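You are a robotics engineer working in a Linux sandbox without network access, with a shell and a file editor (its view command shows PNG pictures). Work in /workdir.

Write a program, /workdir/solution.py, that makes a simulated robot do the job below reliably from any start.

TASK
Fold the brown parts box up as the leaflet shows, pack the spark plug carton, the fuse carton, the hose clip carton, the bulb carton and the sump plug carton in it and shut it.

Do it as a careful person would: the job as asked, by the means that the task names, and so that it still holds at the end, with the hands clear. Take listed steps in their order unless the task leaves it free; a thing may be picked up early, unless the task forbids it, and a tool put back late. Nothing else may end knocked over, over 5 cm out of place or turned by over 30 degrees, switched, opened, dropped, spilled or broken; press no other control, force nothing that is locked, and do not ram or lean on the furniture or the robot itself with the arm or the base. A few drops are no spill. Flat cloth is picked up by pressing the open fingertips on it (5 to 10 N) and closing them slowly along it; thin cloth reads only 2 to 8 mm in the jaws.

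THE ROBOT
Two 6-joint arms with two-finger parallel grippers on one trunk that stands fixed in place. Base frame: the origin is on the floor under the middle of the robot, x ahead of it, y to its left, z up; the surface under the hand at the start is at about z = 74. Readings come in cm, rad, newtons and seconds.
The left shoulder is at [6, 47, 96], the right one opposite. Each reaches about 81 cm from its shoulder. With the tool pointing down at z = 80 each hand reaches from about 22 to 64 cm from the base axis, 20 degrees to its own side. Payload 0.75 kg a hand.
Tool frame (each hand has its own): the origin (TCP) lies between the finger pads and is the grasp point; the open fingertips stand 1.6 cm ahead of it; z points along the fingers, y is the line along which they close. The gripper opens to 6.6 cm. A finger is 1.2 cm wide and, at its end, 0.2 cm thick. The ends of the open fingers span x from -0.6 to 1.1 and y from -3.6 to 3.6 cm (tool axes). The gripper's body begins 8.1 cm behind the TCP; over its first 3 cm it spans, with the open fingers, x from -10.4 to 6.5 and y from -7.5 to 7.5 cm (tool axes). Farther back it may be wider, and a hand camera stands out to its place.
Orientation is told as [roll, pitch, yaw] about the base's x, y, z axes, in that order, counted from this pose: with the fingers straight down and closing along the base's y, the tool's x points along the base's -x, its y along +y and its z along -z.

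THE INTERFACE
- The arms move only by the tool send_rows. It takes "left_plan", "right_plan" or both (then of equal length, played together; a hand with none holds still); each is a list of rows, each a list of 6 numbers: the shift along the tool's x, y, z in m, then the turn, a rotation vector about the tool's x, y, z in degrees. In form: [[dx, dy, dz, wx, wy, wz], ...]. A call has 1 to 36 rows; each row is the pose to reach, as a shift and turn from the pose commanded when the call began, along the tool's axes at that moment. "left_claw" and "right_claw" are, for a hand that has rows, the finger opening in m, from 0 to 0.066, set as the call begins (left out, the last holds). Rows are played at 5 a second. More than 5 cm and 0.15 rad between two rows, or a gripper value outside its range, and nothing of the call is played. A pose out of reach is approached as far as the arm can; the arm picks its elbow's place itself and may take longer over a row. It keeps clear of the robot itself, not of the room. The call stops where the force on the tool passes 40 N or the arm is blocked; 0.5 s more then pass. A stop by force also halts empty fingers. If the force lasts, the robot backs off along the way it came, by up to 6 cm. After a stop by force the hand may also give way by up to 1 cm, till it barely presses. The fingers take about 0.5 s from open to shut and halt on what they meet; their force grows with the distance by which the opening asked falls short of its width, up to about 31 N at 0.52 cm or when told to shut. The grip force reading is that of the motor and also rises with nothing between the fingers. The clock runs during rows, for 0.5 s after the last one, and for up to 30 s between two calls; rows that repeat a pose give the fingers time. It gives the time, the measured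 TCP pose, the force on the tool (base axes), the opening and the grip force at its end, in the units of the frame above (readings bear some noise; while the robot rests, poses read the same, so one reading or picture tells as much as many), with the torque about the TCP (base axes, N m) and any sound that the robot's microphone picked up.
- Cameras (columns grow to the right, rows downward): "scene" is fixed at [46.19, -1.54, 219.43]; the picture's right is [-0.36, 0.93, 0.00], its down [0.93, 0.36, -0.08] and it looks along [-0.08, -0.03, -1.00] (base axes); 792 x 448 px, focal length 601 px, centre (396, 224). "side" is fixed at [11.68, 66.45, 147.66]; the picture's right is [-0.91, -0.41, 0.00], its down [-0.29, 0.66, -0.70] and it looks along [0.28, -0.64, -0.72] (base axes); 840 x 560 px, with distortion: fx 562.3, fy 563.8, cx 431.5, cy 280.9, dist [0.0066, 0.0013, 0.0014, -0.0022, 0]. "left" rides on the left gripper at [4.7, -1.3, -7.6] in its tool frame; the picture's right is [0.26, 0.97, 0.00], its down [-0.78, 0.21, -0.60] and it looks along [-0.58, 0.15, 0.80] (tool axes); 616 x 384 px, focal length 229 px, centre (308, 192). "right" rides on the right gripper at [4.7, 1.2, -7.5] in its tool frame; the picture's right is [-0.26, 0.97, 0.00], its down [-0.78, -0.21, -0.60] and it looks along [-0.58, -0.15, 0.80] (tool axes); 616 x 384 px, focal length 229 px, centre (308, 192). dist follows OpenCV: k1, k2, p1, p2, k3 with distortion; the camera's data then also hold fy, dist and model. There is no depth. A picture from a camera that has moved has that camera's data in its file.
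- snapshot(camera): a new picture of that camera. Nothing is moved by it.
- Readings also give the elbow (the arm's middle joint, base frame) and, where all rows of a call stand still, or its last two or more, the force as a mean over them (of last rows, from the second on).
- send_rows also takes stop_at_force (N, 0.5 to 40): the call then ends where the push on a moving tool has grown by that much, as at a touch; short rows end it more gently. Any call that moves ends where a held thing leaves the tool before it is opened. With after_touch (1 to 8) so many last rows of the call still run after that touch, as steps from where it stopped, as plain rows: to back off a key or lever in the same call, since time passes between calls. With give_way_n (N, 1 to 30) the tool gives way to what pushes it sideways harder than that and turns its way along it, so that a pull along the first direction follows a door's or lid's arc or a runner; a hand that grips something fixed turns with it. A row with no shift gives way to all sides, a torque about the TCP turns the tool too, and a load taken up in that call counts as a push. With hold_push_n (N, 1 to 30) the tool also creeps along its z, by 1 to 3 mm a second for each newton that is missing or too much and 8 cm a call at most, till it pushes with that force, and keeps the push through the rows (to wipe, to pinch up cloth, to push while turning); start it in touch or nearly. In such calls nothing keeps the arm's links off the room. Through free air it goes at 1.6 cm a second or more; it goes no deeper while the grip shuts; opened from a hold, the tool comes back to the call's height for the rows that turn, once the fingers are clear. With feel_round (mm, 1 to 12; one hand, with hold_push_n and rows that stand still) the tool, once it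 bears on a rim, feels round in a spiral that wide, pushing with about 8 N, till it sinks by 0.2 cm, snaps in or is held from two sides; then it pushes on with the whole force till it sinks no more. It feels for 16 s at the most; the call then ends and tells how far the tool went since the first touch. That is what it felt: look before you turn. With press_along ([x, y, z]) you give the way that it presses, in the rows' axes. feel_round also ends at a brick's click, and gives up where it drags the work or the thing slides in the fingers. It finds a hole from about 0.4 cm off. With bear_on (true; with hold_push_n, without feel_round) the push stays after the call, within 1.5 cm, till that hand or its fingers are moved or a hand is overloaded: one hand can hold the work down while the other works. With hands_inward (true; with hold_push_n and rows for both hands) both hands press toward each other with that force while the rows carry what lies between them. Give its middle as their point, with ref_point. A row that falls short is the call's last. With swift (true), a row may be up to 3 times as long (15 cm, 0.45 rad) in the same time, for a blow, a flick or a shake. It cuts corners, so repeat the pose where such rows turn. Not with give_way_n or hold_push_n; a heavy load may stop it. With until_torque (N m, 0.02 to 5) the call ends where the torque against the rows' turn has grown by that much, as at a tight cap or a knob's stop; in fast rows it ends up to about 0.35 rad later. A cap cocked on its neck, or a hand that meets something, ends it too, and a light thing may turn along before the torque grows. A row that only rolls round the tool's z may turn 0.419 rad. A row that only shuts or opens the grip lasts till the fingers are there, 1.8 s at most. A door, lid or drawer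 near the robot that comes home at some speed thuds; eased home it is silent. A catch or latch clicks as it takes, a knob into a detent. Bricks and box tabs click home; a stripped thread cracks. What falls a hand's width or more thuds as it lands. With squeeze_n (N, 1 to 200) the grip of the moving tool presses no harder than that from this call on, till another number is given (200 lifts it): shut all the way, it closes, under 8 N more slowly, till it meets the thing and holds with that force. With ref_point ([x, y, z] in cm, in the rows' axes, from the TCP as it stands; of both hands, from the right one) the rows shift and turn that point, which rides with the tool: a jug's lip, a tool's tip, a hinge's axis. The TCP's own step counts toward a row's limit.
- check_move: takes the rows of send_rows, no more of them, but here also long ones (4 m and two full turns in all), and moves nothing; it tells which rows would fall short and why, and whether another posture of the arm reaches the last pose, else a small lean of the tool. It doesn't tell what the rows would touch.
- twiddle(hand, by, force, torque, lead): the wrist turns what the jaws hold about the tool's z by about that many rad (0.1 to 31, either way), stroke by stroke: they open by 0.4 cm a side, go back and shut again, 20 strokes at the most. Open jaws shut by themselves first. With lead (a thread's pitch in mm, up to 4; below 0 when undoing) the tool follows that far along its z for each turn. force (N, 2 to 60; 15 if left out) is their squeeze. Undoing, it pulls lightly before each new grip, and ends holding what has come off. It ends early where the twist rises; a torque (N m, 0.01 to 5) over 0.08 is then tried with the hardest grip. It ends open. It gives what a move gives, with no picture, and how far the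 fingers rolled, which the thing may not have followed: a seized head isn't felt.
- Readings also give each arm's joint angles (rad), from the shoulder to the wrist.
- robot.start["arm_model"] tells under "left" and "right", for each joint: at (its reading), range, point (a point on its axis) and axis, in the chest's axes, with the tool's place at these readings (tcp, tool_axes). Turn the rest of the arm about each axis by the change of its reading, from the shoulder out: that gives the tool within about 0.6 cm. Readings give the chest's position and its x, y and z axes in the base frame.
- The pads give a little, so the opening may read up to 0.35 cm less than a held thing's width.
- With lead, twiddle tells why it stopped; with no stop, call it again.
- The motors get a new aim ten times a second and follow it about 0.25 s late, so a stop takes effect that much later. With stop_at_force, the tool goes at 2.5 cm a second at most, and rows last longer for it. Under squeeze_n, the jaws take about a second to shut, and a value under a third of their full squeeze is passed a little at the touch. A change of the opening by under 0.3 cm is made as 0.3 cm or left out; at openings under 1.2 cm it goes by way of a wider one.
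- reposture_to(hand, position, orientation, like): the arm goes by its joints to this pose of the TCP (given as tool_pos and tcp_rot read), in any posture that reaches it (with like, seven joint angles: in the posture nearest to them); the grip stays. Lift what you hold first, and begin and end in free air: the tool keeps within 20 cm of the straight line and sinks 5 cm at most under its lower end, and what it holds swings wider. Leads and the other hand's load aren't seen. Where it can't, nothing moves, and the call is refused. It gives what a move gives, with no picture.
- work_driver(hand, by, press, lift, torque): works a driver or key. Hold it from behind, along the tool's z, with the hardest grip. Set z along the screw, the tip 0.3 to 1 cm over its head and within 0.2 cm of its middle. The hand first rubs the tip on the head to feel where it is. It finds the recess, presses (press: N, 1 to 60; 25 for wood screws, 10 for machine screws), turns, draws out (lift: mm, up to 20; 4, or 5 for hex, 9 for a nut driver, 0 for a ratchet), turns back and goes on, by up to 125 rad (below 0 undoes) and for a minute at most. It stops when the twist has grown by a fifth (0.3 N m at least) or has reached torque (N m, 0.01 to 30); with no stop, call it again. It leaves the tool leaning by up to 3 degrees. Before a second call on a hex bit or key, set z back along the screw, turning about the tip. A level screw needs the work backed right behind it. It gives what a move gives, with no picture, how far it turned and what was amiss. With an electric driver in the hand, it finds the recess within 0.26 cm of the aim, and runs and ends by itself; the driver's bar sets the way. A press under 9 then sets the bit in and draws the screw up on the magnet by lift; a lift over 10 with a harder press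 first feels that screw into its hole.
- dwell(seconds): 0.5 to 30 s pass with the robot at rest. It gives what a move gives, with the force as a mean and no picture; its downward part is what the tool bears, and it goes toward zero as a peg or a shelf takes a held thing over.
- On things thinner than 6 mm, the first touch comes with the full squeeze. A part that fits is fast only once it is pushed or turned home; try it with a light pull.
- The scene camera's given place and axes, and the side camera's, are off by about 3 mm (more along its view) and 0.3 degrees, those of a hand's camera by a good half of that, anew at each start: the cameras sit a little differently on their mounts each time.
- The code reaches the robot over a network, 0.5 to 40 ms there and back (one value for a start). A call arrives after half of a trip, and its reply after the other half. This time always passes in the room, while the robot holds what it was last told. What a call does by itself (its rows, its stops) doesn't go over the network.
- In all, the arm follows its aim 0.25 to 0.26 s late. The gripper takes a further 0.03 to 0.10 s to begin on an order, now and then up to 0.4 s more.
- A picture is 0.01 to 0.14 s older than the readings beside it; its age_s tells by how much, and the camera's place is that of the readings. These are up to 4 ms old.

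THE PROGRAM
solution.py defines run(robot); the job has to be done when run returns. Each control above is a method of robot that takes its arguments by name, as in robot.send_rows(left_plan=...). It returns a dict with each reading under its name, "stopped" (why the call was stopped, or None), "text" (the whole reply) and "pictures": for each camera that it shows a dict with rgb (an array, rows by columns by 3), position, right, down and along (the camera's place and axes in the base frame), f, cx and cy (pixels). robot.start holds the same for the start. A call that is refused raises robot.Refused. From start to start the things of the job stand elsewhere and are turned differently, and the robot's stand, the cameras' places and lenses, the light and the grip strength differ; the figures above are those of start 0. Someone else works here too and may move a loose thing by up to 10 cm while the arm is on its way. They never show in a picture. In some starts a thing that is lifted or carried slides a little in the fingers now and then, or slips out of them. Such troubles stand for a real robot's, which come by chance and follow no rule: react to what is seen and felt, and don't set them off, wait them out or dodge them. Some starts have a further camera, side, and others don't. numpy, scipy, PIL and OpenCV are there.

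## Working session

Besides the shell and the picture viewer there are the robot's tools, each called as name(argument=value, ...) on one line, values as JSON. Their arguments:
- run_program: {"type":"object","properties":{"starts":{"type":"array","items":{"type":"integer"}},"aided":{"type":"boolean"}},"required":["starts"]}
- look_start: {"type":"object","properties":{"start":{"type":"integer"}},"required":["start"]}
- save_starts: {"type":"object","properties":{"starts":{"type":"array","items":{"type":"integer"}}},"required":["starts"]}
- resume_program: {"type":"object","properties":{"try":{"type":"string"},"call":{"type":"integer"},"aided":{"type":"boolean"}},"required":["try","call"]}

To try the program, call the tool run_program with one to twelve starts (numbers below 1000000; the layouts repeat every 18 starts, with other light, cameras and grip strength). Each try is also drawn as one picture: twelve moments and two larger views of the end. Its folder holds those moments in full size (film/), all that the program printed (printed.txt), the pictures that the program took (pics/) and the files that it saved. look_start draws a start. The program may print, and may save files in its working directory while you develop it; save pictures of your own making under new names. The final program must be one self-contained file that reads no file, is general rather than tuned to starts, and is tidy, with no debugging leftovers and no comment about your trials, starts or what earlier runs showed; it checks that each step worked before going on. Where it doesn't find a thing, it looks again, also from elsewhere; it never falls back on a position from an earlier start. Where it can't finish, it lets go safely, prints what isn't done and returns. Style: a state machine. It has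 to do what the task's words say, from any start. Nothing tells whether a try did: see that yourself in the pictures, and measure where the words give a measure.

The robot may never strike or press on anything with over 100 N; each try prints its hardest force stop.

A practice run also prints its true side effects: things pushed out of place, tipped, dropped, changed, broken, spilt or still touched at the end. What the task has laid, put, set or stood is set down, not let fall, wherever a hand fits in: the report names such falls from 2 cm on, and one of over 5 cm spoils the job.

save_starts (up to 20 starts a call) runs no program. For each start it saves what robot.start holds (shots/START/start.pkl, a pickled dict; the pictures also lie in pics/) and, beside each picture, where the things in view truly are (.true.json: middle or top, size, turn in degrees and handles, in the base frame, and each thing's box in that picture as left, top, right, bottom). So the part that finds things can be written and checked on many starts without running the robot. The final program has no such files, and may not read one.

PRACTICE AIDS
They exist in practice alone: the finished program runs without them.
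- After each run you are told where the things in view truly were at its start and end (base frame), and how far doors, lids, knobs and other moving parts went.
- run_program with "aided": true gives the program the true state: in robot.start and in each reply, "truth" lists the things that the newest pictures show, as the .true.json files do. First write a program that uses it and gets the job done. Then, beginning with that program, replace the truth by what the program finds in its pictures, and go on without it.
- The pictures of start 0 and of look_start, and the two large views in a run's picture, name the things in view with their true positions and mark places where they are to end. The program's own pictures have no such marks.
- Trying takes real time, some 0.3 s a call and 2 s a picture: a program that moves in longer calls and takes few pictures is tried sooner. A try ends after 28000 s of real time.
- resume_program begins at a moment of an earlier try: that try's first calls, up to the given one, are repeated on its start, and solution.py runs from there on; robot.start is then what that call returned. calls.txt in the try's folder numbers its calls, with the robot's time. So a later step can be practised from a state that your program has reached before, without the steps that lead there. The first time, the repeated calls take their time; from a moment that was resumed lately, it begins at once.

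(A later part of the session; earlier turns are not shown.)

run_program(starts=[67,211,229,247,265], aided=true)

```text
start 67: the program ran to its end; ended at 155 s after 90 calls; force stops 0; side effects: none; picture: runs/090_start67/film.png
truly, at the start (base frame, cm): brown parts box middle [41.0, -6.7, 74.1], turned 158.0 degrees; spark plug carton middle [63.8, 8.3, 75.1], turned -98.0 degrees; brown parts box inside top [41.0, -6.9, 74.3], turned 158.0 degrees; fuse carton middle [45.0, 23.2, 75.0], turned 165.0 degrees; hose clip carton middle [21.8, 28.9, 75.2], turned -90.0 degrees; bulb carton middle [42.5, -44.6, 75.1], turned 72.0 degrees; sump plug carton middle [25.9, -45.2, 75.1], turned -138.0 degrees; brown parts box right front ear middle [32.9, 7.3, 74.1], turned to -0.0 degrees (shut 90.0, open 0.0); brown parts box lid middle [33.7, -24.9, 74.1], turned to -0.0 degrees (shut 90.0, open 0.0); brown parts box back wall middle [37.3, -16.1, 74.1], turned to -0.0 degrees (shut 90.0, open 0.0); brown parts box left lid wing middle [44.5, -29.6, 74.1], turned to 0.0 degrees (shut 90.0, open 0.0); brown parts box lid flap middle [30.4, -33.4, 74.1], turned to 0.0 degrees (shut 90.0, open 0.0); brown parts box wall top middle [45.9, 5.4, 74.1], turned to -0.0 degrees (shut 90.0, open 0.0); brown parts box right lid wing middle [22.8, -20.9, 74.1], turned to 0.0 degrees (shut 90.0, open 0.0); brown parts box inner wall middle [47.0, 8.1, 74.1], turned to -0.0 degrees (shut 90.0, open 0.0); brown parts box left back ear middle [49.2, -20.8, 74.1], turned to 0.0 degrees (shut 90.0, open 0.0)
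truly, at the end (base frame, cm): brown parts box middle [41.0, -6.7, 74.1], turned 158.0 degrees; spark plug carton middle [61.8, 24.4, 75.1], turned -97.0 degrees; brown parts box inside top [41.0, -6.9, 74.3], turned 158.0 degrees; fuse carton middle [45.0, 23.2, 75.0], turned 165.0 degrees; hose clip carton middle [26.0, 35.6, 75.2], turned -89.0 degrees; bulb carton middle [42.5, -44.6, 75.1], turned 72.0 degrees; sump plug carton middle [25.9, -45.2, 75.1], turned -138.0 degrees; amber lens middle [37.8, 66.2, 75.9], turned -90.0 degrees; clear lens middle [37.8, 75.9, 75.9], turned -90.0 degrees; red lens middle [37.8, 85.6, 75.9], turned -90.0 degrees; chrome bezel middle [48.8, 74.6, 76.0], turned -90.0 degrees; bezel rest middle [48.8, 74.6, 74.8], turned -90.0 degrees; brown parts box lid flap middle [30.4, -33.4, 74.1], turned to 0.0 degrees (shut 90.0, open 0.0)
truly, parts that move: brown parts box right front ear turns from 90 (shut) to 0 (open) degrees: -0 at the start, -0 to -0 on the way, -0 at the end; brown parts box lid turns from 90 (shut) to 0 (open) degrees: -0 at the start, -0 to -0 on the way, -0 at the end; brown parts box back wall turns from 90 (shut) to 0 (open) degrees: -0 at the start, -0 to -0 on the way, -0 at the end; brown parts box left lid wing turns from 90 (shut) to 0 (open) degrees: 0 at the start, 0 to 0 on the way, 0 at the end; brown parts box lid flap turns from 90 (shut) to 0 (open) degrees: 0 at the start, 0 to 0 on the way, 0 at the end; brown parts box wall top turns from 90 (shut) to 0 (open) degrees: -0 at the start, -0 to -0 on the way, -0 at the end; brown parts box right lid wing turns from 90 (shut) to 0 (open) degrees: 0 at the start, 0 to 0 on the way, 0 at the end; brown parts box inner wall turns from 90 (shut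) to 0 (open) degrees: -0 at the start, -0 to -0 on the way, -0 at the end

start 211: the program ran to its end; ended at 153 s after 86 calls; force stops 0; side effects: none; picture: runs/090_start211/film.png
truly, at the start (base frame, cm): brown parts box middle [41.0, -6.7, 74.1], turned 158.0 degrees; spark plug carton middle [63.8, 8.3, 75.1], turned -98.0 degrees; brown parts box inside top [41.0, -6.9, 74.3], turned 158.0 degrees; fuse carton middle [45.0, 23.2, 75.0], turned 165.0 degrees; hose clip carton middle [21.8, 28.9, 75.2], turned -90.0 degrees; bulb carton middle [42.5, -44.6, 75.1], turned 72.0 degrees; sump plug carton middle [25.9, -45.2, 75.1], turned -138.0 degrees; brown parts box right front ear middle [32.9, 7.3, 74.1], turned to -0.0 degrees (shut 90.0, open 0.0); brown parts box right side middle [29.1, -2.0, 74.1], turned to 0.0 degrees (shut 90.0, open 0.0); brown parts box front wall middle [44.8, 2.6, 74.1], turned to -0.0 degrees (shut 90.0, open 0.0); brown parts box wall top middle [45.9, 5.4, 74.1], turned to -0.0 degrees (shut 90.0, open 0.0); brown parts box inner wall middle [47.0, 8.1, 74.1], turned to -0.0 degrees (shut 90.0, open 0.0); brown parts box lid middle [33.7, -24.9, 74.1], turned to -0.0 degrees (shut 90.0, open 0.0); brown parts box back wall middle [37.3, -16.1, 74.1], turned to -0.0 degrees (shut 90.0, open 0.0); brown parts box left lid wing middle [44.5, -29.6, 74.1], turned to 0.0 degrees (shut 90.0, open 0.0); brown parts box left back ear middle [49.2, -20.8, 74.1], turned to 0.0 degrees (shut 90.0, open 0.0)
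truly, at the end (base frame, cm): brown parts box middle [41.0, -6.7, 74.1], turned 158.0 degrees; spark plug carton middle [61.9, 24.8, 75.1], turned -97.0 degrees; brown parts box inside top [41.0, -6.9, 74.3], turned 158.0 degrees; fuse carton middle [45.0, 23.2, 75.0], turned 165.0 degrees; hose clip carton middle [26.2, 22.3, 75.2], turned -90.0 degrees; bulb carton middle [42.5, -44.6, 75.1], turned 72.0 degrees; sump plug carton middle [25.9, -45.2, 75.1], turned -138.0 degrees; amber lens middle [37.8, 66.2, 75.9], turned -90.0 degrees; clear lens middle [37.8, 75.9, 75.9], turned -90.0 degrees; red lens middle [37.8, 85.6, 75.9], turned -90.0 degrees; chrome bezel middle [48.8, 74.6, 76.0], turned -90.0 degrees; bezel rest middle [48.8, 74.6, 74.8], turned -90.0 degrees; brown parts box lid flap middle [30.4, -33.4, 74.1], turned to 0.0 degrees (shut 90.0, open 0.0)
truly, parts that move: brown parts box right front ear turns from 90 (shut) to 0 (open) degrees: -0 at the start, -0 to -0 on the way, -0 at the end; brown parts box right side turns from 90 (shut) to 0 (open) degrees: 0 at the start, 0 to 0 on the way, 0 at the end; brown parts box front wall turns from 90 (shut) to 0 (open) degrees: -0 at the start, -0 to -0 on the way, -0 at the end; brown parts box wall top turns from 90 (shut) to 0 (open) degrees: -0 at the start, -0 to -0 on the way, -0 at the end; brown parts box inner wall turns from 90 (shut) to 0 (open) degrees: -0 at the start, -0 to -0 on the way, -0 at the end; brown parts box lid turns from 90 (shut) to 0 (open) degrees: -0 at the start, -0 to -0 on the way, -0 at the end; brown parts box back wall turns from 90 (shut) to 0 (open) degrees: -0 at the start, -0 to -0 on the way, -0 at the end; brown parts box left lid wing turns from 90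 (shut) to 0 (open) degrees: 0 at the start, 0 to 0 on the way, 0 at the end

start 229: the program ran to its end; ended at 149 s after 84 calls; force stops 0; side effects: none; picture: runs/090_start229/film.png
truly, at the start (base frame, cm): brown parts box middle [41.0, -6.7, 74.1], turned 158.0 degrees; spark plug carton middle [63.8, 8.3, 75.1], turned -98.0 degrees; brown parts box inside top [41.0, -6.9, 74.3], turned 158.0 degrees; fuse carton middle [45.0, 23.2, 75.0], turned 165.0 degrees; hose clip carton middle [21.8, 28.9, 75.2], turned -90.0 degrees; bulb carton middle [42.5, -44.6, 75.1], turned 72.0 degrees; sump plug carton middle [25.9, -45.2, 75.1], turned -138.0 degrees; brown parts box back wall middle [37.3, -16.1, 74.1], turned to -0.0 degrees (shut 90.0, open 0.0); brown parts box lid middle [33.7, -24.9, 74.1], turned to -0.0 degrees (shut 90.0, open 0.0); brown parts box left back ear middle [49.2, -20.8, 74.1], turned to 0.0 degrees (shut 90.0, open 0.0); brown parts box left lid wing middle [44.5, -29.6, 74.1], turned to 0.0 degrees (shut 90.0, open 0.0); brown parts box right lid wing middle [22.8, -20.9, 74.1], turned to 0.0 degrees (shut 90.0, open 0.0); brown parts box right back ear middle [25.4, -11.3, 74.1], turned to 0.0 degrees (shut 90.0, open 0.0); brown parts box lid flap middle [30.4, -33.4, 74.1], turned to 0.0 degrees (shut 90.0, open 0.0); brown parts box left side middle [52.9, -11.5, 74.1], turned to 0.0 degrees (shut 90.0, open 0.0); brown parts box right front ear middle [32.9, 7.3, 74.1], turned to -0.0 degrees (shut 90.0, open 0.0)
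truly, at the end (base frame, cm): brown parts box middle [41.0, -6.7, 74.1], turned 158.0 degrees; spark plug carton middle [62.3, 24.7, 75.1], turned -98.0 degrees; brown parts box inside top [41.0, -6.9, 74.3], turned 158.0 degrees; fuse carton middle [45.0, 23.2, 75.0], turned 165.0 degrees; hose clip carton middle [25.9, 35.7, 75.2], turned -89.0 degrees; bulb carton middle [42.5, -44.6, 75.1], turned 72.0 degrees; sump plug carton middle [25.9, -45.2, 75.1], turned -138.0 degrees; amber lens middle [37.8, 66.2, 75.9], turned -90.0 degrees; clear lens middle [37.8, 75.9, 75.9], turned -90.0 degrees; red lens middle [37.8, 85.6, 75.9], turned -90.0 degrees; chrome bezel middle [48.8, 74.6, 76.0], turned -90.0 degrees; bezel rest middle [48.8, 74.6, 74.8], turned -90.0 degrees; brown parts box lid flap middle [30.4, -33.4, 74.1], turned to 0.0 degrees (shut 90.0, open 0.0)
truly, parts that move: brown parts box back wall turns from 90 (shut) to 0 (open) degrees: -0 at the start, -0 to -0 on the way, -0 at the end; brown parts box lid turns from 90 (shut) to 0 (open) degrees: -0 at the start, -0 to -0 on the way, -0 at the end; brown parts box left back ear turns from 90 (shut) to 0 (open) degrees: 0 at the start, 0 to 0 on the way, 0 at the end; brown parts box left lid wing turns from 90 (shut) to 0 (open) degrees: 0 at the start, 0 to 0 on the way, 0 at the end; brown parts box right lid wing turns from 90 (shut) to 0 (open) degrees: 0 at the start, 0 to 0 on the way, 0 at the end; brown parts box right back ear turns from 90 (shut) to 0 (open) degrees: 0 at the start, 0 to 0 on the way, 0 at the end; brown parts box lid flap turns from 90 (shut) to 0 (open) degrees: 0 at the start, 0 to 0 on the way, 0 at the end; brown parts box left side turns from 90 (shut) to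 0 (open) degrees: 0 at the start, 0 to 0 on the way, 0 at the end

start 247: the program ran to its end; ended at 154 s after 88 calls; force stops 0; side effects: none; picture: runs/090_start247/film.png
truly, at the start (base frame, cm): brown parts box middle [41.0, -6.7, 74.1], turned 158.0 degrees; spark plug carton middle [63.8, 8.3, 75.1], turned -98.0 degrees; brown parts box inside top [41.0, -6.9, 74.3], turned 158.0 degrees; fuse carton middle [45.0, 23.2, 75.0], turned 165.0 degrees; hose clip carton middle [21.8, 28.9, 75.2], turned -90.0 degrees; bulb carton middle [42.5, -44.6, 75.1], turned 72.0 degrees; sump plug carton middle [25.9, -45.2, 75.1], turned -138.0 degrees; brown parts box lid middle [33.7, -24.9, 74.1], turned to -0.0 degrees (shut 90.0, open 0.0); brown parts box back wall middle [37.3, -16.1, 74.1], turned to -0.0 degrees (shut 90.0, open 0.0); brown parts box left lid wing middle [44.5, -29.6, 74.1], turned to 0.0 degrees (shut 90.0, open 0.0); brown parts box right front ear middle [32.9, 7.3, 74.1], turned to -0.0 degrees (shut 90.0, open 0.0); brown parts box left back ear middle [49.2, -20.8, 74.1], turned to 0.0 degrees (shut 90.0, open 0.0); brown parts box lid flap middle [30.4, -33.4, 74.1], turned to 0.0 degrees (shut 90.0, open 0.0); brown parts box right lid wing middle [22.8, -20.9, 74.1], turned to 0.0 degrees (shut 90.0, open 0.0); brown parts box right side middle [29.1, -2.0, 74.1], turned to 0.0 degrees (shut 90.0, open 0.0); brown parts box right back ear middle [25.4, -11.3, 74.1], turned to 0.0 degrees (shut 90.0, open 0.0)
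truly, at the end (base frame, cm): brown parts box middle [41.0, -6.7, 74.1], turned 158.0 degrees; spark plug carton middle [61.9, 24.8, 75.1], turned -97.0 degrees; brown parts box inside top [41.0, -6.9, 74.3], turned 158.0 degrees; fuse carton middle [45.0, 23.2, 75.0], turned 165.0 degrees; hose clip carton middle [25.8, 22.1, 75.2], turned -90.0 degrees; bulb carton middle [42.5, -44.6, 75.1], turned 72.0 degrees; sump plug carton middle [25.9, -45.2, 75.1], turned -138.0 degrees; brown parts box lid flap middle [30.4, -33.4, 74.1], turned to 0.0 degrees (shut 90.0, open 0.0)
truly, parts that move: brown parts box lid turns from 90 (shut) to 0 (open) degrees: -0 at the start, -0 to -0 on the way, -0 at the end; brown parts box back wall turns from 90 (shut) to 0 (open) degrees: -0 at the start, -0 to -0 on the way, -0 at the end; brown parts box left lid wing turns from 90 (shut) to 0 (open) degrees: 0 at the start, 0 to 0 on the way, 0 at the end; brown parts box right front ear turns from 90 (shut) to 0 (open) degrees: -0 at the start, -0 to -0 on the way, -0 at the end; brown parts box left back ear turns from 90 (shut) to 0 (open) degrees: 0 at the start, 0 to 0 on the way, 0 at the end; brown parts box lid flap turns from 90 (shut) to 0 (open) degrees: 0 at the start, 0 to 0 on the way, 0 at the end; brown parts box right lid wing turns from 90 (shut) to 0 (open) degrees: 0 at the start, 0 to 0 on the way, 0 at the end; brown parts box right side turns from 90 (shut) to 0 (open) degrees: 0 at the start, 0 to 0 on the way, 0 at the end

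start 265: the program ran to its end; ended at 143 s after 78 calls; force stops 0; side effects: none; picture: runs/090_start265/film.png
truly, at the start (base frame, cm): brown parts box middle [41.0, -6.7, 74.1], turned 158.0 degrees; spark plug carton middle [63.8, 8.3, 75.1], turned -98.0 degrees; brown parts box inside top [41.0, -6.9, 74.3], turned 158.0 degrees; fuse carton middle [45.0, 23.2, 75.0], turned 165.0 degrees; hose clip carton middle [21.8, 28.9, 75.2], turned -90.0 degrees; bulb carton middle [42.5, -44.6, 75.1], turned 72.0 degrees; sump plug carton middle [25.9, -45.2, 75.1], turned -138.0 degrees; brown parts box left lid wing middle [44.5, -29.6, 74.1], turned to 0.0 degrees (shut 90.0, open 0.0); brown parts box lid middle [33.7, -24.9, 74.1], turned to -0.0 degrees (shut 90.0, open 0.0); brown parts box lid flap middle [30.4, -33.4, 74.1], turned to 0.0 degrees (shut 90.0, open 0.0); brown parts box left back ear middle [49.2, -20.8, 74.1], turned to 0.0 degrees (shut 90.0, open 0.0); brown parts box back wall middle [37.3, -16.1, 74.1], turned to -0.0 degrees (shut 90.0, open 0.0); brown parts box right front ear middle [32.9, 7.3, 74.1], turned to -0.0 degrees (shut 90.0, open 0.0); brown parts box right lid wing middle [22.8, -20.9, 74.1], turned to 0.0 degrees (shut 90.0, open 0.0); brown parts box right side middle [29.1, -2.0, 74.1], turned to 0.0 degrees (shut 90.0, open 0.0); brown parts box front wall middle [44.8, 2.6, 74.1], turned to -0.0 degrees (shut 90.0, open 0.0)
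truly, at the end (base frame, cm): brown parts box middle [41.0, -6.7, 74.1], turned 158.0 degrees; spark plug carton middle [65.4, 2.0, 75.1], turned -98.0 degrees; brown parts box inside top [41.0, -6.9, 74.3], turned 158.0 degrees; fuse carton middle [45.0, 23.2, 75.0], turned 165.0 degrees; hose clip carton middle [25.8, 22.1, 75.2], turned -89.0 degrees; bulb carton middle [42.5, -44.6, 75.1], turned 72.0 degrees; sump plug carton middle [25.9, -45.2, 75.1], turned -138.0 degrees; amber lens middle [37.8, 66.2, 75.9], turned -90.0 degrees; clear lens middle [37.8, 75.9, 75.9], turned -90.0 degrees; red lens middle [37.8, 85.6, 75.9], turned -90.0 degrees; chrome bezel middle [48.8, 74.6, 76.0], turned -90.0 degrees; bezel rest middle [48.8, 74.6, 74.8], turned -90.0 degrees; brown parts box lid flap middle [30.4, -33.4, 74.1], turned to 0.0 degrees (shut 90.0, open 0.0)
truly, parts that move: brown parts box left lid wing turns from 90 (shut) to 0 (open) degrees: 0 at the start, 0 to 0 on the way, 0 at the end; brown parts box lid turns from 90 (shut) to 0 (open) degrees: -0 at the start, -0 to -0 on the way, -0 at the end; brown parts box lid flap turns from 90 (shut) to 0 (open) degrees: 0 at the start, 0 to 0 on the way, 0 at the end; brown parts box left back ear turns from 90 (shut) to 0 (open) degrees: 0 at the start, 0 to 0 on the way, 0 at the end; brown parts box back wall turns from 90 (shut) to 0 (open) degrees: -0 at the start, -0 to -0 on the way, -0 at the end; brown parts box right front ear turns from 90 (shut) to 0 (open) degrees: -0 at the start, -0 to -0 on the way, -0 at the end; brown parts box right lid wing turns from 90 (shut) to 0 (open) degrees: 0 at the start, 0 to 0 on the way, 0 at the end; brown parts box right side turns from 90 (shut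) to 0 (open) degrees: 0 at the start, 0 to 0 on the way, 0 at the end
```

```bash
cd /workdir; ls runs | tail -20; sed -n '/^slide/,$p' runs/090_start265/out.txt | head -120
```

```text
087_start83
087_start84
087_start85
087_start86
087_start87
088_start211
088_start229
088_start247
088_start67
089_start211
089_start229
089_start247
089_start265
089_start283
089_start67
090_start211
090_start229
090_start247
090_start265
090_start67
slide['spark plug'] @34 t=71
      spot@37 moved 0.2 spark plug [63.62  8.08 75.15] [9.  2.3 2.3] err [-0.18 -0.22  0.05] 0 tilt 0
   n 44 tip [64.58  7.6  76.68] goal tip [64.52  7.53 76.76] F [-3.1  2.6  9.7] push [ 0.  0. -8.] q [ 0.72  1.13  0.87 -0.9   0.62  1.45]
   n 45 tip [61.51 16.58 74.76] goal tip [61.66 15.   76.76] F [ 2.1 -1.3 -3. ] push [-0.64  1.68 -8.  ] q [ 0.63  0.91  1.39 -1.31  0.46  1.88]
      spot@48 moved 8.0 spark plug [63.68  8.16 75.15] [9.  2.3 2.3] err [-0.12 -0.14  0.05] -0 tilt 0
slide['spark plug'] @48 t=99
      spot@51 moved 0.3 spark plug [63.42  8.17 75.15] [9.  2.3 2.3] err [-0.38 -0.13  0.05] -1 tilt 0
   n 58 tip [63.29  7.98 75.03] goal tip [63.89  7.77 76.55] F [ 1.  -0.6  0.6] push [ 0.  0. -8.] q [0.58 1.16 0.7  0.06 0.75 0.67]
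   n 59 tip [65.06 17.66 74.73] goal tip [65.04 15.68 76.55] F [ 4.8 -3.  -1.6] push [ 0.26  1.78 -8.  ] q [0.42 1.01 1.01 0.17 0.61 0.46]
      spot@62 moved 9.5 spark plug [62.23  6.85 75.15] [9.  2.3 2.3] err [-3.17  4.85  0.05] 75 tilt 0
slide['spark plug'] @62 t=118
      spot@65 moved 5.5 spark plug [64.91  2.   75.15] [9.  2.3 2.3] err [-0.49 -0.    0.05] -1 tilt 0
slide['hose clip'] @65 t=121
      spot@68 moved 0.3 hose clip [21.67 29.06 75.2 ] [6.5 3.4 2.4] err [-0.13  0.16  0.  ] -1 tilt 0
   n 72 tip [20.42 29.65 76.49] goal tip [20.49 29.6  76.56] F [ 0.9  0.6 12.1] push [ 0.  0. -8.] q [ 0.51  0.21  2.53  0.69  0.63 -0.07]
   n 73 tip [24.38 22.98 76.49] goal tip [24.55 22.71 76.56] F [-3.4  7.1 13.5] push [ 0.91 -1.55 -8.  ] q [0.63 0.34 2.26 0.63 0.72 0.14]
      spot@76 moved 0.2 hose clip [25.69 22.33 75.2 ] [6.5 3.4 2.4] err [-0.11  0.23  0.  ] 0 tilt 0
end @78 t=143 real 165 cpu 11
```

```bash
cd /workdir; cat src/e_cartons.py
```

```text
# ---------------------------------------------------------------- handling the cartons

# Where each carton's middle is lowered into the box, the way its length lies, and how far it is then
# drawn in, so that the rim of the floor stays free for the lid's wings and flap.
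Slot = namedtuple('Slot', 'x y along nudge', defaults=[0.0])
SLOTS = {'spark plug': Slot(-4.1, -2.7, X), 'fuse': Slot(5.3, -2.55, X, -0.5), 'hose clip': Slot(-0.15, 2.9, Y),
         'bulb': Slot(-5.0, 2.5, Y), 'sump plug': Slot(5.0, 2.6, Y)}
Transfer = namedtuple('Transfer', 'cost arm grip gap source target')


def combine(outer, inner):
    return Pose(outer.p + outer.R @ inner.p, outer.R @ inner.R)


class CartonHandling(Workplace):
    """Picks cartons up and sets them down, on the bench or in the box."""

    def plan_transfer(self, carton, target, snug=0.1):
        """The best way to hold a carton so that it can be taken up and set down at a target."""
        obstacles, width, best = self.obstacles(carton), carton.size[1], Transfer(math.inf, *[None] * 5)

        def options(arm, pose, grip, gaps, limit):
            for each in (pose, Pose(pose.p, pose.R @ HALF_TURN)):
                tool = combine(each, grip)
                for gap in gaps:
                    crowding = self.crowding(arm, tool, gap, obstacles)
                    if crowding < limit:
                        strain = 0.15 * abs(arm.solve(tool)[5]) + max(0, np.linalg.norm(arm.wrist(tool)) - 56) / 3
                        yield 4 * max(crowding, 0) + strain + gaps[0] - gap, gap, each

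        for pitch in (0, 15, -15, 30, -30):
            R = rot(Y * math.radians(pitch)) @ TOOL_DOWN
            grip = Pose(Z * (carton.size[2] / 2 - 0.75) + R @ (0.8 * Z - FINGERTIP), R)
            for arm in self.arms:
                picks = list(options(arm, carton.pose, grip, (min(width + 2.2, OPEN), width + 1.2), 0.1))
                places = picks and list(options(arm, target, grip, (width + 0.5,), snug))
                if places:
                    pick, place = (min(each, key=lambda option: option[0]) for each in (picks, places))
                    cost = abs(pitch) / 25 + pick[0] + place[0]
                    if cost < best.cost:
                        best = Transfer(cost, arm, grip, pick[1], pick[2], place[2])
        return best if best.arm else None

    def travel(self, arm, pose, above, claw=None):
        """Go to some height above a pose, over whatever part of the box stands in between."""
        card, start = self.box.surface(), arm.goal
        way = np.linspace(start.p[:2], pose.p[:2], 20)
        beneath = card[cKDTree(way).query(card[:, :2])[0] < 8, 2]
        level = beneath.max(initial=TABLE + 2.5) + 4.5
        if start.p[2] < level:
            self.rise(arm, level - start.p[2])
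        self.swing(arm, arm.raised(pose, max(above, level - pose.p[2])), claw=claw)
        self.go(arm, [arm.raised(pose, above)], step=2, rest=2, learn=True)

    def spot(self, arm, carton):
        """Locate a carton with a hand's camera near where it should be; tell how far off it was."""
        expected = carton.pose.p
        if not (carton.search(self.hand_picture(arm), self.bench & around(expected, 13))
                or carton.search(self.scene_picture(), self.bench)):
            raise Trouble(f'the {carton.name} carton is not where it was')
        return np.linalg.norm(carton.pose.p - expected)

    def transfer(self, carton, plan, nudge=0.0):
        """Carry a carton as planned. False if it turns out to lie elsewhere, and is left alone."""
        arm, width = plan.arm, carton.size[1]
        self.stow_all(but=arm)
        carton.pose = plan.source
        self.travel(arm, combine(carton.pose, plan.grip), 7, plan.gap)
        if self.spot(arm, carton) > 1.2 or turn_between(carton.pose.R, plan.source.R) > 0.35:
            return False
        pick = combine(carton.pose, plan.grip)
        self.go(arm, [arm.raised(pick, 2.6)], step=2, rest=1, learn=True)
        self.settle(arm, 0.15)
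        self.go(arm, [pick], step=0.7, rest=1)
        self.go(arm, [pick], claw=0, rest=4)
        if abs(arm.gap - width + 0.15) > 0.45:
            self.rise(arm, 7, claw=plan.gap)
            return False
        held = (carton.pose.p - arm.pose.p) @ arm.pose.R
        self.carrying = arm, pick
        self.travel(arm, combine(plan.target, plan.grip), 7)
        if arm.gap < width - 0.7:
            raise Trouble(f'the {carton.name} carton slipped out')
        self.set_down(carton, plan, held, nudge * self.box.axes[:, 0])
        return True

    def set_down(self, carton, plan, held, nudge):
        """Lower a held carton onto its target by feel, since it may have slid down in the fingers."""
        arm, R = plan.arm, plan.target.R @ plan.grip.R
        nominal = Pose(plan.target.p - R @ (held * [1, 0, 1]), R)
        self.go(arm, [arm.raised(nominal, 2.8)], step=1.5, rest=1, learn=True)
        self.settle(arm, 0.12)
        for height in (1.3, 0.95, 0.6, 0.25, -0.1):
            place = arm.raised(Pose(nominal.p + nudge * (height < 1), R), height)
            self.go(arm, [place], step=0.5, rest=1)
            if arm.force[2] > 4.5:
                break
        self.carrying = None
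        self.go(arm, [place], claw=carton.size[1] + 0.6, rest=3)
        self.go(arm, [arm.raised(place, 2.5)], step=0.8)
        self.rise(arm, 6, rest=1)
        carton.pose = Pose(plan.target.p + nudge, plan.target.R)
        self.spot(arm, carton)

    def put_back(self):
        """Return a carton that is still in the fingers to where it was taken from."""
        (arm, pick), self.carrying = self.carrying, None
        if arm.gap > 1.5:
            self.travel(arm, pick, 4)
            self.go(arm, [pick], step=0.7, rest=2)

    def nearest_arm(self, carton):
        return self.arms[int(carton.pose.p[1] < 0)]

    def free_spots(self, carton, keep_free):
        """Poses on the bench with room for a carton and for fingers round it, the best first."""
        barred = keep_free | ~self.bench | (MAP_X < PLATFORM_EDGE + 5)[:, None]
        others = cKDTree(np.vstack([each.points()[:, :2] for each in self.cartons if each is not carton]))
        spots = MAP_POINTS[::4, ::4].reshape(-1, 3) + Z * carton.size[2] / 2
        spots = spots[np.linalg.norm((spots - self.nearest_arm(carton).shoulder)[:, :2], axis=1) < 56]
        with_margin = grid(*zip(-carton.size / 2 - 1, carton.size / 2 + 1), step=1.5)
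        rated = []
        for axes in (carton.pose.R, np.eye(3), frame(Z, Y)):
            covered = spots[:, None] + with_margin @ axes.T
            clearance = others.query(covered[..., :2])[0].min(1)
            cost = np.linalg.norm(spots - carton.pose.p, axis=1) + 10 * (2.4 - clearance).clip(0)
            rated += [(cost[k], Pose(spots[k], axes))
                      for k in np.flatnonzero((clearance > 0.8) & ~barred[map_index(covered)].any(1))]
        poses = []
        for _, pose in sorted(rated, key=lambda each: each[0]):
            if len(poses) < 12 and all(each.R is not pose.R or np.linalg.norm(each.p - pose.p) > 4.5 for each in poses):
                poses.append(pose)
        return poses

    def set_aside(self, carton, keep_free):
        """Move a carton to a free spot, or slide it into the open if the fingers can't get round it."""
        for spot in self.free_spots(carton, keep_free):
            plan = self.plan_transfer(carton, spot)
            if plan:
                return self.transfer(carton, plan)
        return self.slide(carton)

    def slide(self, carton):
        """Press a fingertip on a carton and draw it some way into the open.

        Lest it roll, it goes more or less lengthwise and is pressed on the half that trails.
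        """
        arm, (length, width, _) = self.nearest_arm(carton), carton.pose.R.T
        obstacles, top = self.obstacles(carton), carton.pose.p + Z * carton.size[2] / 2
        turns = (0, 180) if carton.balked else (0, 30, 150, 180, 210, 330)
        shifts = [8 * rot(Z * turn) @ length for turn in np.radians(turns)]
        points = carton.points()
        shifts = [shift for shift in shifts if self.bench[map_index(points + shift)].all()]
        if not shifts:
            raise Trouble(f'there is no room to slide the {carton.name} carton')

        def openness(shift):
            return min(obstacles.query(points + shift / 3)[0].min() * 3, obstacles.query(points + shift)[0].min(),
                       (points + shift)[:, 0].min() - PLATFORM_EDGE - 3,
                       (66 - np.linalg.norm((top + shift - arm.shoulder)[:2])) / 2)

        tracks = [top + ahead * length * np.sign(shift @ length) - 0.15 * width * (shift @ width) + [0 * shift, shift]
                  for shift in sorted(shifts, key=openness, reverse=True)[:2] for ahead in (-0.5, 0.5, 1.5)]
        press, end = self.pressing(arm, tracks, [obstacles] * 3)
        shift = end.p - press.p
        self.stow_all(but=arm)
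        self.travel(arm, self.overlook(arm, press, obstacles), 0, 0)
        before = carton.pose.p
        if self.spot(arm, carton) < 1.2:
            press = Pose(press.p + carton.pose.p - before, press.R)
            self.reach(arm, arm.raised(press, 1), 2, 0)
            self.go(arm, [press], step=0.3)
            self.play(arm.line([press], rest=2, push=-8 * Z))
            self.play(arm.line([Pose(press.p + shift, press.R)], step=0.5, rest=1, push=1.8 * unit(shift) - 8 * Z))
            self.relax(arm)
            self.go(arm, [arm.raised(arm.goal, 2), self.overlook(arm, arm.goal, obstacles)], step=2, rest=2)
            carton.pose = Pose(carton.pose.p + shift, carton.pose.R)
            carton.balked = self.spot(arm, carton) > 5 and not carton.balked

    def overlook(self, arm, pose, obstacles):
        """A pose from which the hand's camera sees what its fingertips touch in another."""
        backed = Pose(pose.p - 8 * pose.R[:, 2], pose.R)
        return backed if self.crowding(arm, backed, 0, obstacles) < 0 else arm.raised(pose, 7)

    def clear_room(self, place):
        """Set aside the cartons that are in the way of the box at a place, or on its way there."""
        needed = self.room_needed(place)
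        keep_free = needed | self.room_needed(PACKING_PLACE)
        for _ in range(3 * len(self.cartons)):
            in_the_way = [carton for carton in self.cartons
                          if carton not in self.packed and needed[map_index(carton.points())].any()]
            if not in_the_way:
                return
            self.set_aside(in_the_way[0], keep_free)
        raise Trouble('cartons are still in the way')

    def bring_box_to(self, place, slack=1.0):
        """Clear the way and slide the box to a place."""
        for _ in range(4):
            self.clear_room(place)
            if self.is_at(place, slack):
                return
            self.drag_box(place)
        if not self.is_at(place, 2 * slack):
            raise Trouble('the box does not slide to its place')

    def lies_inside(self, carton):
        local = self.box.local(carton.points())
        return abs(local[:, 0]).max() < 9.2 and -5.2 < local[:, 1].min() and local[:, 1].max() < 6.9

    def cartons_show(self):
        """Whether the cartons' colours can be seen from above inside the box."""
        picture = self.scene_picture()
        pixels = picture.project(self.box.world(grid((-8, 8), (-4.5, 5.5), (2.5, 2.6), step=0.5)))[None]
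        return sum(picture.sample(colour, pixels).mean() for colour in ('green', 'red', 'blue')) > 0.02

    def slot(self, carton):
        """A carton's pose in the box; in the back row, midway between what stands before and behind it."""
        x, y, along, _ = SLOTS[carton.name]
        if along is Y:
            things = self.box.local(np.vstack([self.box.surface()] + [each.points() for each in self.packed]))
            lane = things[(abs(things[:, 0] - x) < carton.size[1] / 2 + 0.3) & (things[:, 2] > 1), 1]
            y = np.clip((lane[lane < y].max() + lane[lane > y].min(initial=7)) / 2, y - 0.3, y + 0.4)
        return Pose(self.box.world((x, y, CARD + carton.size[2] / 2)), frame(Z, self.box.axes @ along))

    def pack_carton(self, carton):
        for _ in range(8):
            plan = self.plan_transfer(carton, self.slot(carton), snug=0.7)
            if plan is None:
                self.set_aside(carton, self.room_needed(PACKING_PLACE))
            elif self.transfer(carton, plan, SLOTS[carton.name].nudge):
                self.look()
                if self.lies_inside(carton):
                    return self.packed.append(carton)
        raise Trouble(f'the {carton.name} carton does not go into the box')
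```

```bash
cd /workdir; cat dev/stub.py; cp dev/sol_087.py solution.py
```

```text
import sys; sys.path.insert(0,'/workdir/dev')
from devjob import *
@practice
def run(g):
    g.survey()
    play=g.play
    def spy(*plans,**o):
        play(*plans,**o)
        a=plans[0].arm
        if a.goal.p[2]<79 and a.push.any():
            tip=a.pose.p+a.pose.R@FINGERTIP
            print('   n',g.robot.n,'tip',tip,'goal tip',a.goal.p+a.goal.R@FINGERTIP,'F',a.force,'push',a.push,'q',a.q)
    g.play=spy
    for k in range(3): g.slide(g.cartons[0])
    g.slide(g.cartons[2])
    g.stow_all()
```

```bash
cd /workdir; for s in 67 211 229 247; do echo == $s; sed -n '/^slide/,$p' runs/090_start$s/out.txt | head -22; done
```

```text
== 67
slide['spark plug'] @34 t=70
      spot@37 moved 0.3 spark plug [63.45  8.19 75.15] [9.  2.3 2.3] err [-0.35 -0.11  0.05] -0 tilt 0
   n 44 tip [64.34  7.49 76.77] goal tip [64.38  7.66 76.76] F [-1.4  1.3 11.6] push [ 0.  0. -8.] q [ 0.72  1.13  0.87 -0.93  0.62  1.47]
   n 45 tip [60.78 16.52 74.59] goal tip [61.23 15.01 76.76] F [ 2.7 -2.1 -2.6] push [-0.71  1.65 -8.  ] q [ 0.64  0.91  1.41 -1.34  0.45  1.91]
      spot@48 moved 7.9 spark plug [63.45  8.26 75.15] [9.  2.3 2.3] err [-0.35 -0.04  0.05] 1 tilt 0
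slide['spark plug'] @48 t=99
      spot@51 moved 0.1 spark plug [63.35  8.25 75.15] [9.  2.3 2.3] err [-0.45 -0.05  0.05] -0 tilt 0
   n 58 tip [64.15  7.8  76.54] goal tip [63.83  7.84 76.55] F [ 0.8 -1.9  9.6] push [ 0.  0. -8.] q [0.57 1.15 0.68 0.04 0.74 0.68]
   n 59 tip [65.17 16.49 76.51] goal tip [64.87 15.77 76.55] F [ 4.  -4.5  4.8] push [ 0.23  1.78 -8.  ] q [0.44 0.99 1.01 0.17 0.6  0.46]
      spot@62 moved 0.6 spark plug [64.42 16.82 75.15] [9.  2.3 2.3] err [-0.48 -0.08  0.05] 1 tilt 0
slide['spark plug'] @62 t=117
      spot@65 moved 0.2 spark plug [64.65 16.82 75.15] [9.  2.3 2.3] err [-0.25 -0.08  0.05] 0 tilt 0
   n 70 tip [65.86 16.17 76.49] goal tip [65.74 16.28 76.5 ] F [ 2.6 -1.4 11.3] push [ 0.  0. -8.] q [0.46 1.16 0.6  0.04 0.98 0.52]
   n 71 tip [62.47 23.82 76.4 ] goal tip [62.68 23.67 76.5 ] F [ 4.6 -3.6  5.4] push [-0.69  1.66 -8.  ] q [0.36 0.88 1.18 0.09 0.71 0.39]
      spot@74 moved 0.2 spark plug [61.52 24.38 75.15] [9.  2.3 2.3] err [-0.28 -0.02  0.05] -1 tilt 0
slide['hose clip'] @74 t=132
      spot@77 moved 0.5 hose clip [21.33 29.17 75.2 ] [6.5 3.4 2.4] err [-0.47  0.27  0.  ] 0 tilt 0
   n 84 tip [20.46 28.56 76.44] goal tip [20.41 28.71 76.44] F [-4.   0.  22.8] push [ 0.  0. -8.] q [ 0.53  0.16  2.64  1.05  0.46 -0.42]
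   n 85 tip [24.59 35.26 76.43] goal tip [24.76 35.43 76.44] F [-2.9 -3.4 12.5] push [ 0.98  1.51 -8.  ] q [ 0.18  0.19  2.58  0.79  0.58 -0.51]
      spot@88 moved 0.2 hose clip [25.51 35.78 75.2 ] [6.5 3.4 2.4] err [-0.49  0.18  0.  ] 0 tilt 0
end @90 t=155 real 183 cpu 11
== 211
slide['spark plug'] @34 t=71
      spot@37 moved 0.8 spark plug [63.41  7.97 75.15] [9.  2.3 2.3] err [-0.39 -0.33  0.05] -2 tilt 0
   n 43 tip [64.23  7.43 76.67] goal tip [64.29  7.4  76.76] F [-2.9  2.1  8.5] push [ 0.  0. -8.] q [ 0.73  1.13  0.87 -0.92  0.64  1.47]
   n 44 tip [61.28 16.53 74.55] goal tip [61.62 14.94 76.76] F [ 2.2 -2.  -2.9] push [-0.6  1.7 -8. ] q [ 0.63  0.92  1.39 -1.3   0.47  1.88]
      spot@47 moved 7.8 spark plug [63.12  8.09 75.15] [9.  2.3 2.3] err [-0.68 -0.21  0.05] 1 tilt 0
slide['spark plug'] @47 t=98
      spot@50 moved 0.4 spark plug [63.53  8.19 75.15] [9.  2.3 2.3] err [-0.27 -0.11  0.05] -0 tilt 0
   n 55 tip [63.97  7.85 76.4 ] goal tip [64.01  7.78 76.55] F [ 1.5 -0.2  7.7] push [ 0.  0. -8.] q [0.57 1.15 0.69 0.06 0.76 0.67]
   n 56 tip [64.88 16.59 76.33] goal tip [64.98 15.73 76.55] F [ 4.  -4.4  3.8] push [ 0.22  1.79 -8.  ] q [0.43 0.98 1.04 0.17 0.59 0.46]
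      spot@59 moved 0.8 spark plug [64.58 16.89 75.15] [9.  2.3 2.3] err [-0.22 -0.01  0.05] -1 tilt 0
slide['spark plug'] @59 t=115
      spot@62 moved 0.0 spark plug [64.61 16.86 75.15] [9.  2.3 2.3] err [-0.19 -0.04  0.05] -1 tilt 0
   n 66 tip [65.61 16.31 76.28] goal tip [65.7  16.32 76.5 ] F [ 1.5 -0.2  9. ] push [ 0.  0. -8.] q [0.46 1.16 0.61 0.04 1.   0.52]
   n 67 tip [62.7  24.16 76.27] goal tip [62.71 23.74 76.5 ] F [ 4.8 -2.8  4.9] push [-0.67  1.67 -8.  ] q [0.35 0.88 1.17 0.1  0.72 0.37]
      spot@70 moved 0.5 spark plug [61.78 24.72 75.15] [9.  2.3 2.3] err [-0.12 -0.08  0.05] -0 tilt 0
slide['hose clip'] @70 t=130
      spot@73 moved 0.3 hose clip [21.75 29.1  75.2 ] [6.5 3.4 2.4] err [-0.05  0.2   0.  ] -1 tilt 0
   n 80 tip [20.53 29.6  76.47] goal tip [20.56 29.62 76.56] F [ 0.8 -0.5  5.6] push [ 0.  0. -8.] q [ 0.51  0.21  2.52  0.69  0.64 -0.07]
   n 81 tip [24.75 23.13 76.45] goal tip [24.81 22.84 76.56] F [-3.9  4.5 10.3] push [ 0.96 -1.52 -8.  ] q [0.62 0.35 2.25 0.63 0.73 0.13]
      spot@84 moved 0.3 hose clip [26.1  22.58 75.2 ] [6.5 3.4 2.4] err [-0.1   0.28  0.  ] -0 tilt 0
end @86 t=153 real 188 cpu 11
== 229
slide['spark plug'] @34 t=71
      spot@37 moved 0.2 spark plug [63.54  8.21 75.15] [9.  2.3 2.3] err [-0.26 -0.09  0.05] -1 tilt 0
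   n 42 tip [64.4   7.53 76.68] goal tip [64.42  7.65 76.76] F [-0.8  1.2  7.5] push [ 0.  0. -8.] q [ 0.72  1.13  0.87 -0.93  0.62  1.47]
   n 43 tip [61.41 16.55 74.84] goal tip [61.83 15.21 76.76] F [ 2.5 -2.2 -2.6] push [-0.58  1.7  -8.  ] q [ 0.63  0.91  1.39 -1.32  0.45  1.89]
      spot@46 moved 7.8 spark plug [63.35  8.35 75.15] [9.  2.3 2.3] err [-0.45  0.05  0.05] -0 tilt 0
slide['spark plug'] @46 t=97
      spot@49 moved 0.2 spark plug [63.53  8.33 75.15] [9.  2.3 2.3] err [-0.27  0.03  0.05] -0 tilt 0
   n 56 tip [64.08  8.13 76.45] goal tip [63.99  7.93 76.55] F [-2.1  0.4  8. ] push [ 0.  0. -8.] q [0.57 1.15 0.69 0.04 0.75 0.68]
   n 57 tip [65.36 16.72 76.35] goal tip [65.27 15.82 76.55] F [ 4.1 -4.   3.4] push [ 0.29  1.78 -8.  ] q [0.43 0.99 1.   0.16 0.61 0.47]
      spot@60 moved 0.6 spark plug [64.75 16.84 75.15] [9.  2.3 2.3] err [-0.45 -0.06  0.05] 0 tilt 0
slide['spark plug'] @60 t=116
      spot@63 moved 0.1 spark plug [64.7  16.88 75.15] [9.  2.3 2.3] err [-0.5  -0.02  0.05] 1 tilt 0
   n 67 tip [65.58 16.35 76.32] goal tip [65.76 16.38 76.57] F [-0.9 -0.2 10.3] push [ 0.  0. -8.] q [0.46 1.   0.98 0.04 0.61 0.55]
   n 68 tip [62.58 24.19 76.32] goal tip [62.75 23.79 76.57] F [ 2.7 -2.7  3.9] push [-0.68  1.67 -8.  ] q [0.34 0.81 1.38 0.2  0.42 0.32]
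      spot@71 moved 0.5 spark plug [61.92 24.71 75.15] [9.  2.3 2.3] err [-0.38  0.01  0.05] -1 tilt 0
slide['hose clip'] @71 t=129
      spot@74 moved 0.4 hose clip [21.56 29.19 75.2 ] [6.5 3.4 2.4] err [-0.24  0.29  0.  ] -0 tilt 0
   n 78 tip [20.59 28.79 76.4 ] goal tip [20.67 28.71 76.43] F [-1.1 -1.2 14.2] push [ 0.  0. -8.] q [ 0.53  0.16  2.64  1.03  0.46 -0.4 ]
   n 79 tip [24.64 35.57 76.37] goal tip [24.69 35.63 76.43] F [-2.5 -4.5 11. ] push [ 0.9   1.56 -8.  ] q [ 0.17  0.18  2.58  0.78  0.58 -0.51]
      spot@82 moved 0.1 hose clip [25.56 36.01 75.2 ] [6.5 3.4 2.4] err [-0.34  0.31  0.  ] -0 tilt 0
end @84 t=149 real 181 cpu 11
== 247
slide['spark plug'] @34 t=71
      spot@37 moved 0.2 spark plug [63.59  8.09 75.15] [9.  2.3 2.3] err [-0.21 -0.21  0.05] -1 tilt 0
   n 44 tip [64.52  7.53 76.6 ] goal tip [64.52  7.57 76.76] F [-1.2  0.6 10.5] push [ 0.  0. -8.] q [ 0.72  1.13  0.87 -0.92  0.62  1.47]
   n 45 tip [60.81 16.36 74.83] goal tip [61.25 14.87 76.76] F [ 2.3 -1.6 -3.5] push [-0.74  1.64 -8.  ] q [ 0.64  0.9   1.42 -1.35  0.46  1.93]
      spot@48 moved 7.9 spark plug [63.57  8.2  75.15] [9.  2.3 2.3] err [-0.23 -0.1   0.05] 0 tilt 0
slide['spark plug'] @48 t=99
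      spot@51 moved 0.1 spark plug [63.49  8.3  75.15] [9.  2.3 2.3] err [-0.31 -0.    0.05] -0 tilt 0
   n 58 tip [63.91  7.99 76.29] goal tip [63.96  7.89 76.55] F [-3.1  1.   8.9] push [ 0.  0. -8.] q [0.57 1.14 0.7  0.05 0.75 0.68]
   n 59 tip [65.1  16.54 76.28] goal tip [65.05 15.81 76.55] F [ 3.3 -3.5  3.5] push [ 0.25  1.78 -8.  ] q [0.44 0.98 1.02 0.17 0.6  0.47]
      spot@62 moved 0.5 spark plug [64.56 16.75 75.15] [9.  2.3 2.3] err [-0.34 -0.05  0.05] -2 tilt 0
slide['spark plug'] @62 t=117
      spot@65 moved 0.1 spark plug [64.66 16.83 75.15] [9.  2.3 2.3] err [-0.24  0.03  0.05] -1 tilt 0
   n 71 tip [65.67 16.39 76.14] goal tip [65.75 16.28 76.5 ] F [-1.9  2.   7.1] push [ 0.  0. -8.] q [0.46 1.16 0.61 0.04 1.   0.52]
   n 72 tip [62.72 24.27 76.23] goal tip [62.82 23.73 76.5 ] F [ 4.6 -2.8  3.5] push [-0.66  1.68 -8.  ] q [0.35 0.87 1.18 0.09 0.71 0.39]
      spot@75 moved 0.5 spark plug [61.71 24.8  75.15] [9.  2.3 2.3] err [-0.19 -0.    0.05] -1 tilt 0
slide['hose clip'] @75 t=133
      spot@78 moved 0.1 hose clip [21.82 29.05 75.2 ] [6.5 3.4 2.4] err [0.02 0.15 0.  ] -1 tilt 0
   n 82 tip [20.72 29.61 76.45] goal tip [20.65 29.59 76.56] F [ 0.9  0.8 10.6] push [ 0.  0. -8.] q [ 0.51  0.21  2.52  0.68  0.64 -0.06]
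   n 83 tip [24.62 22.98 76.45] goal tip [24.66 22.67 76.56] F [-3.4  5.8 13. ] push [ 0.9  -1.56 -8.  ] q [0.63 0.34 2.26 0.63 0.72 0.14]
      spot@86 moved 0.2 hose clip [25.73 22.28 75.2 ] [6.5 3.4 2.4] err [-0.07  0.18  0.  ] 1 tilt 0
end @88 t=154 real 185 cpu 11
```

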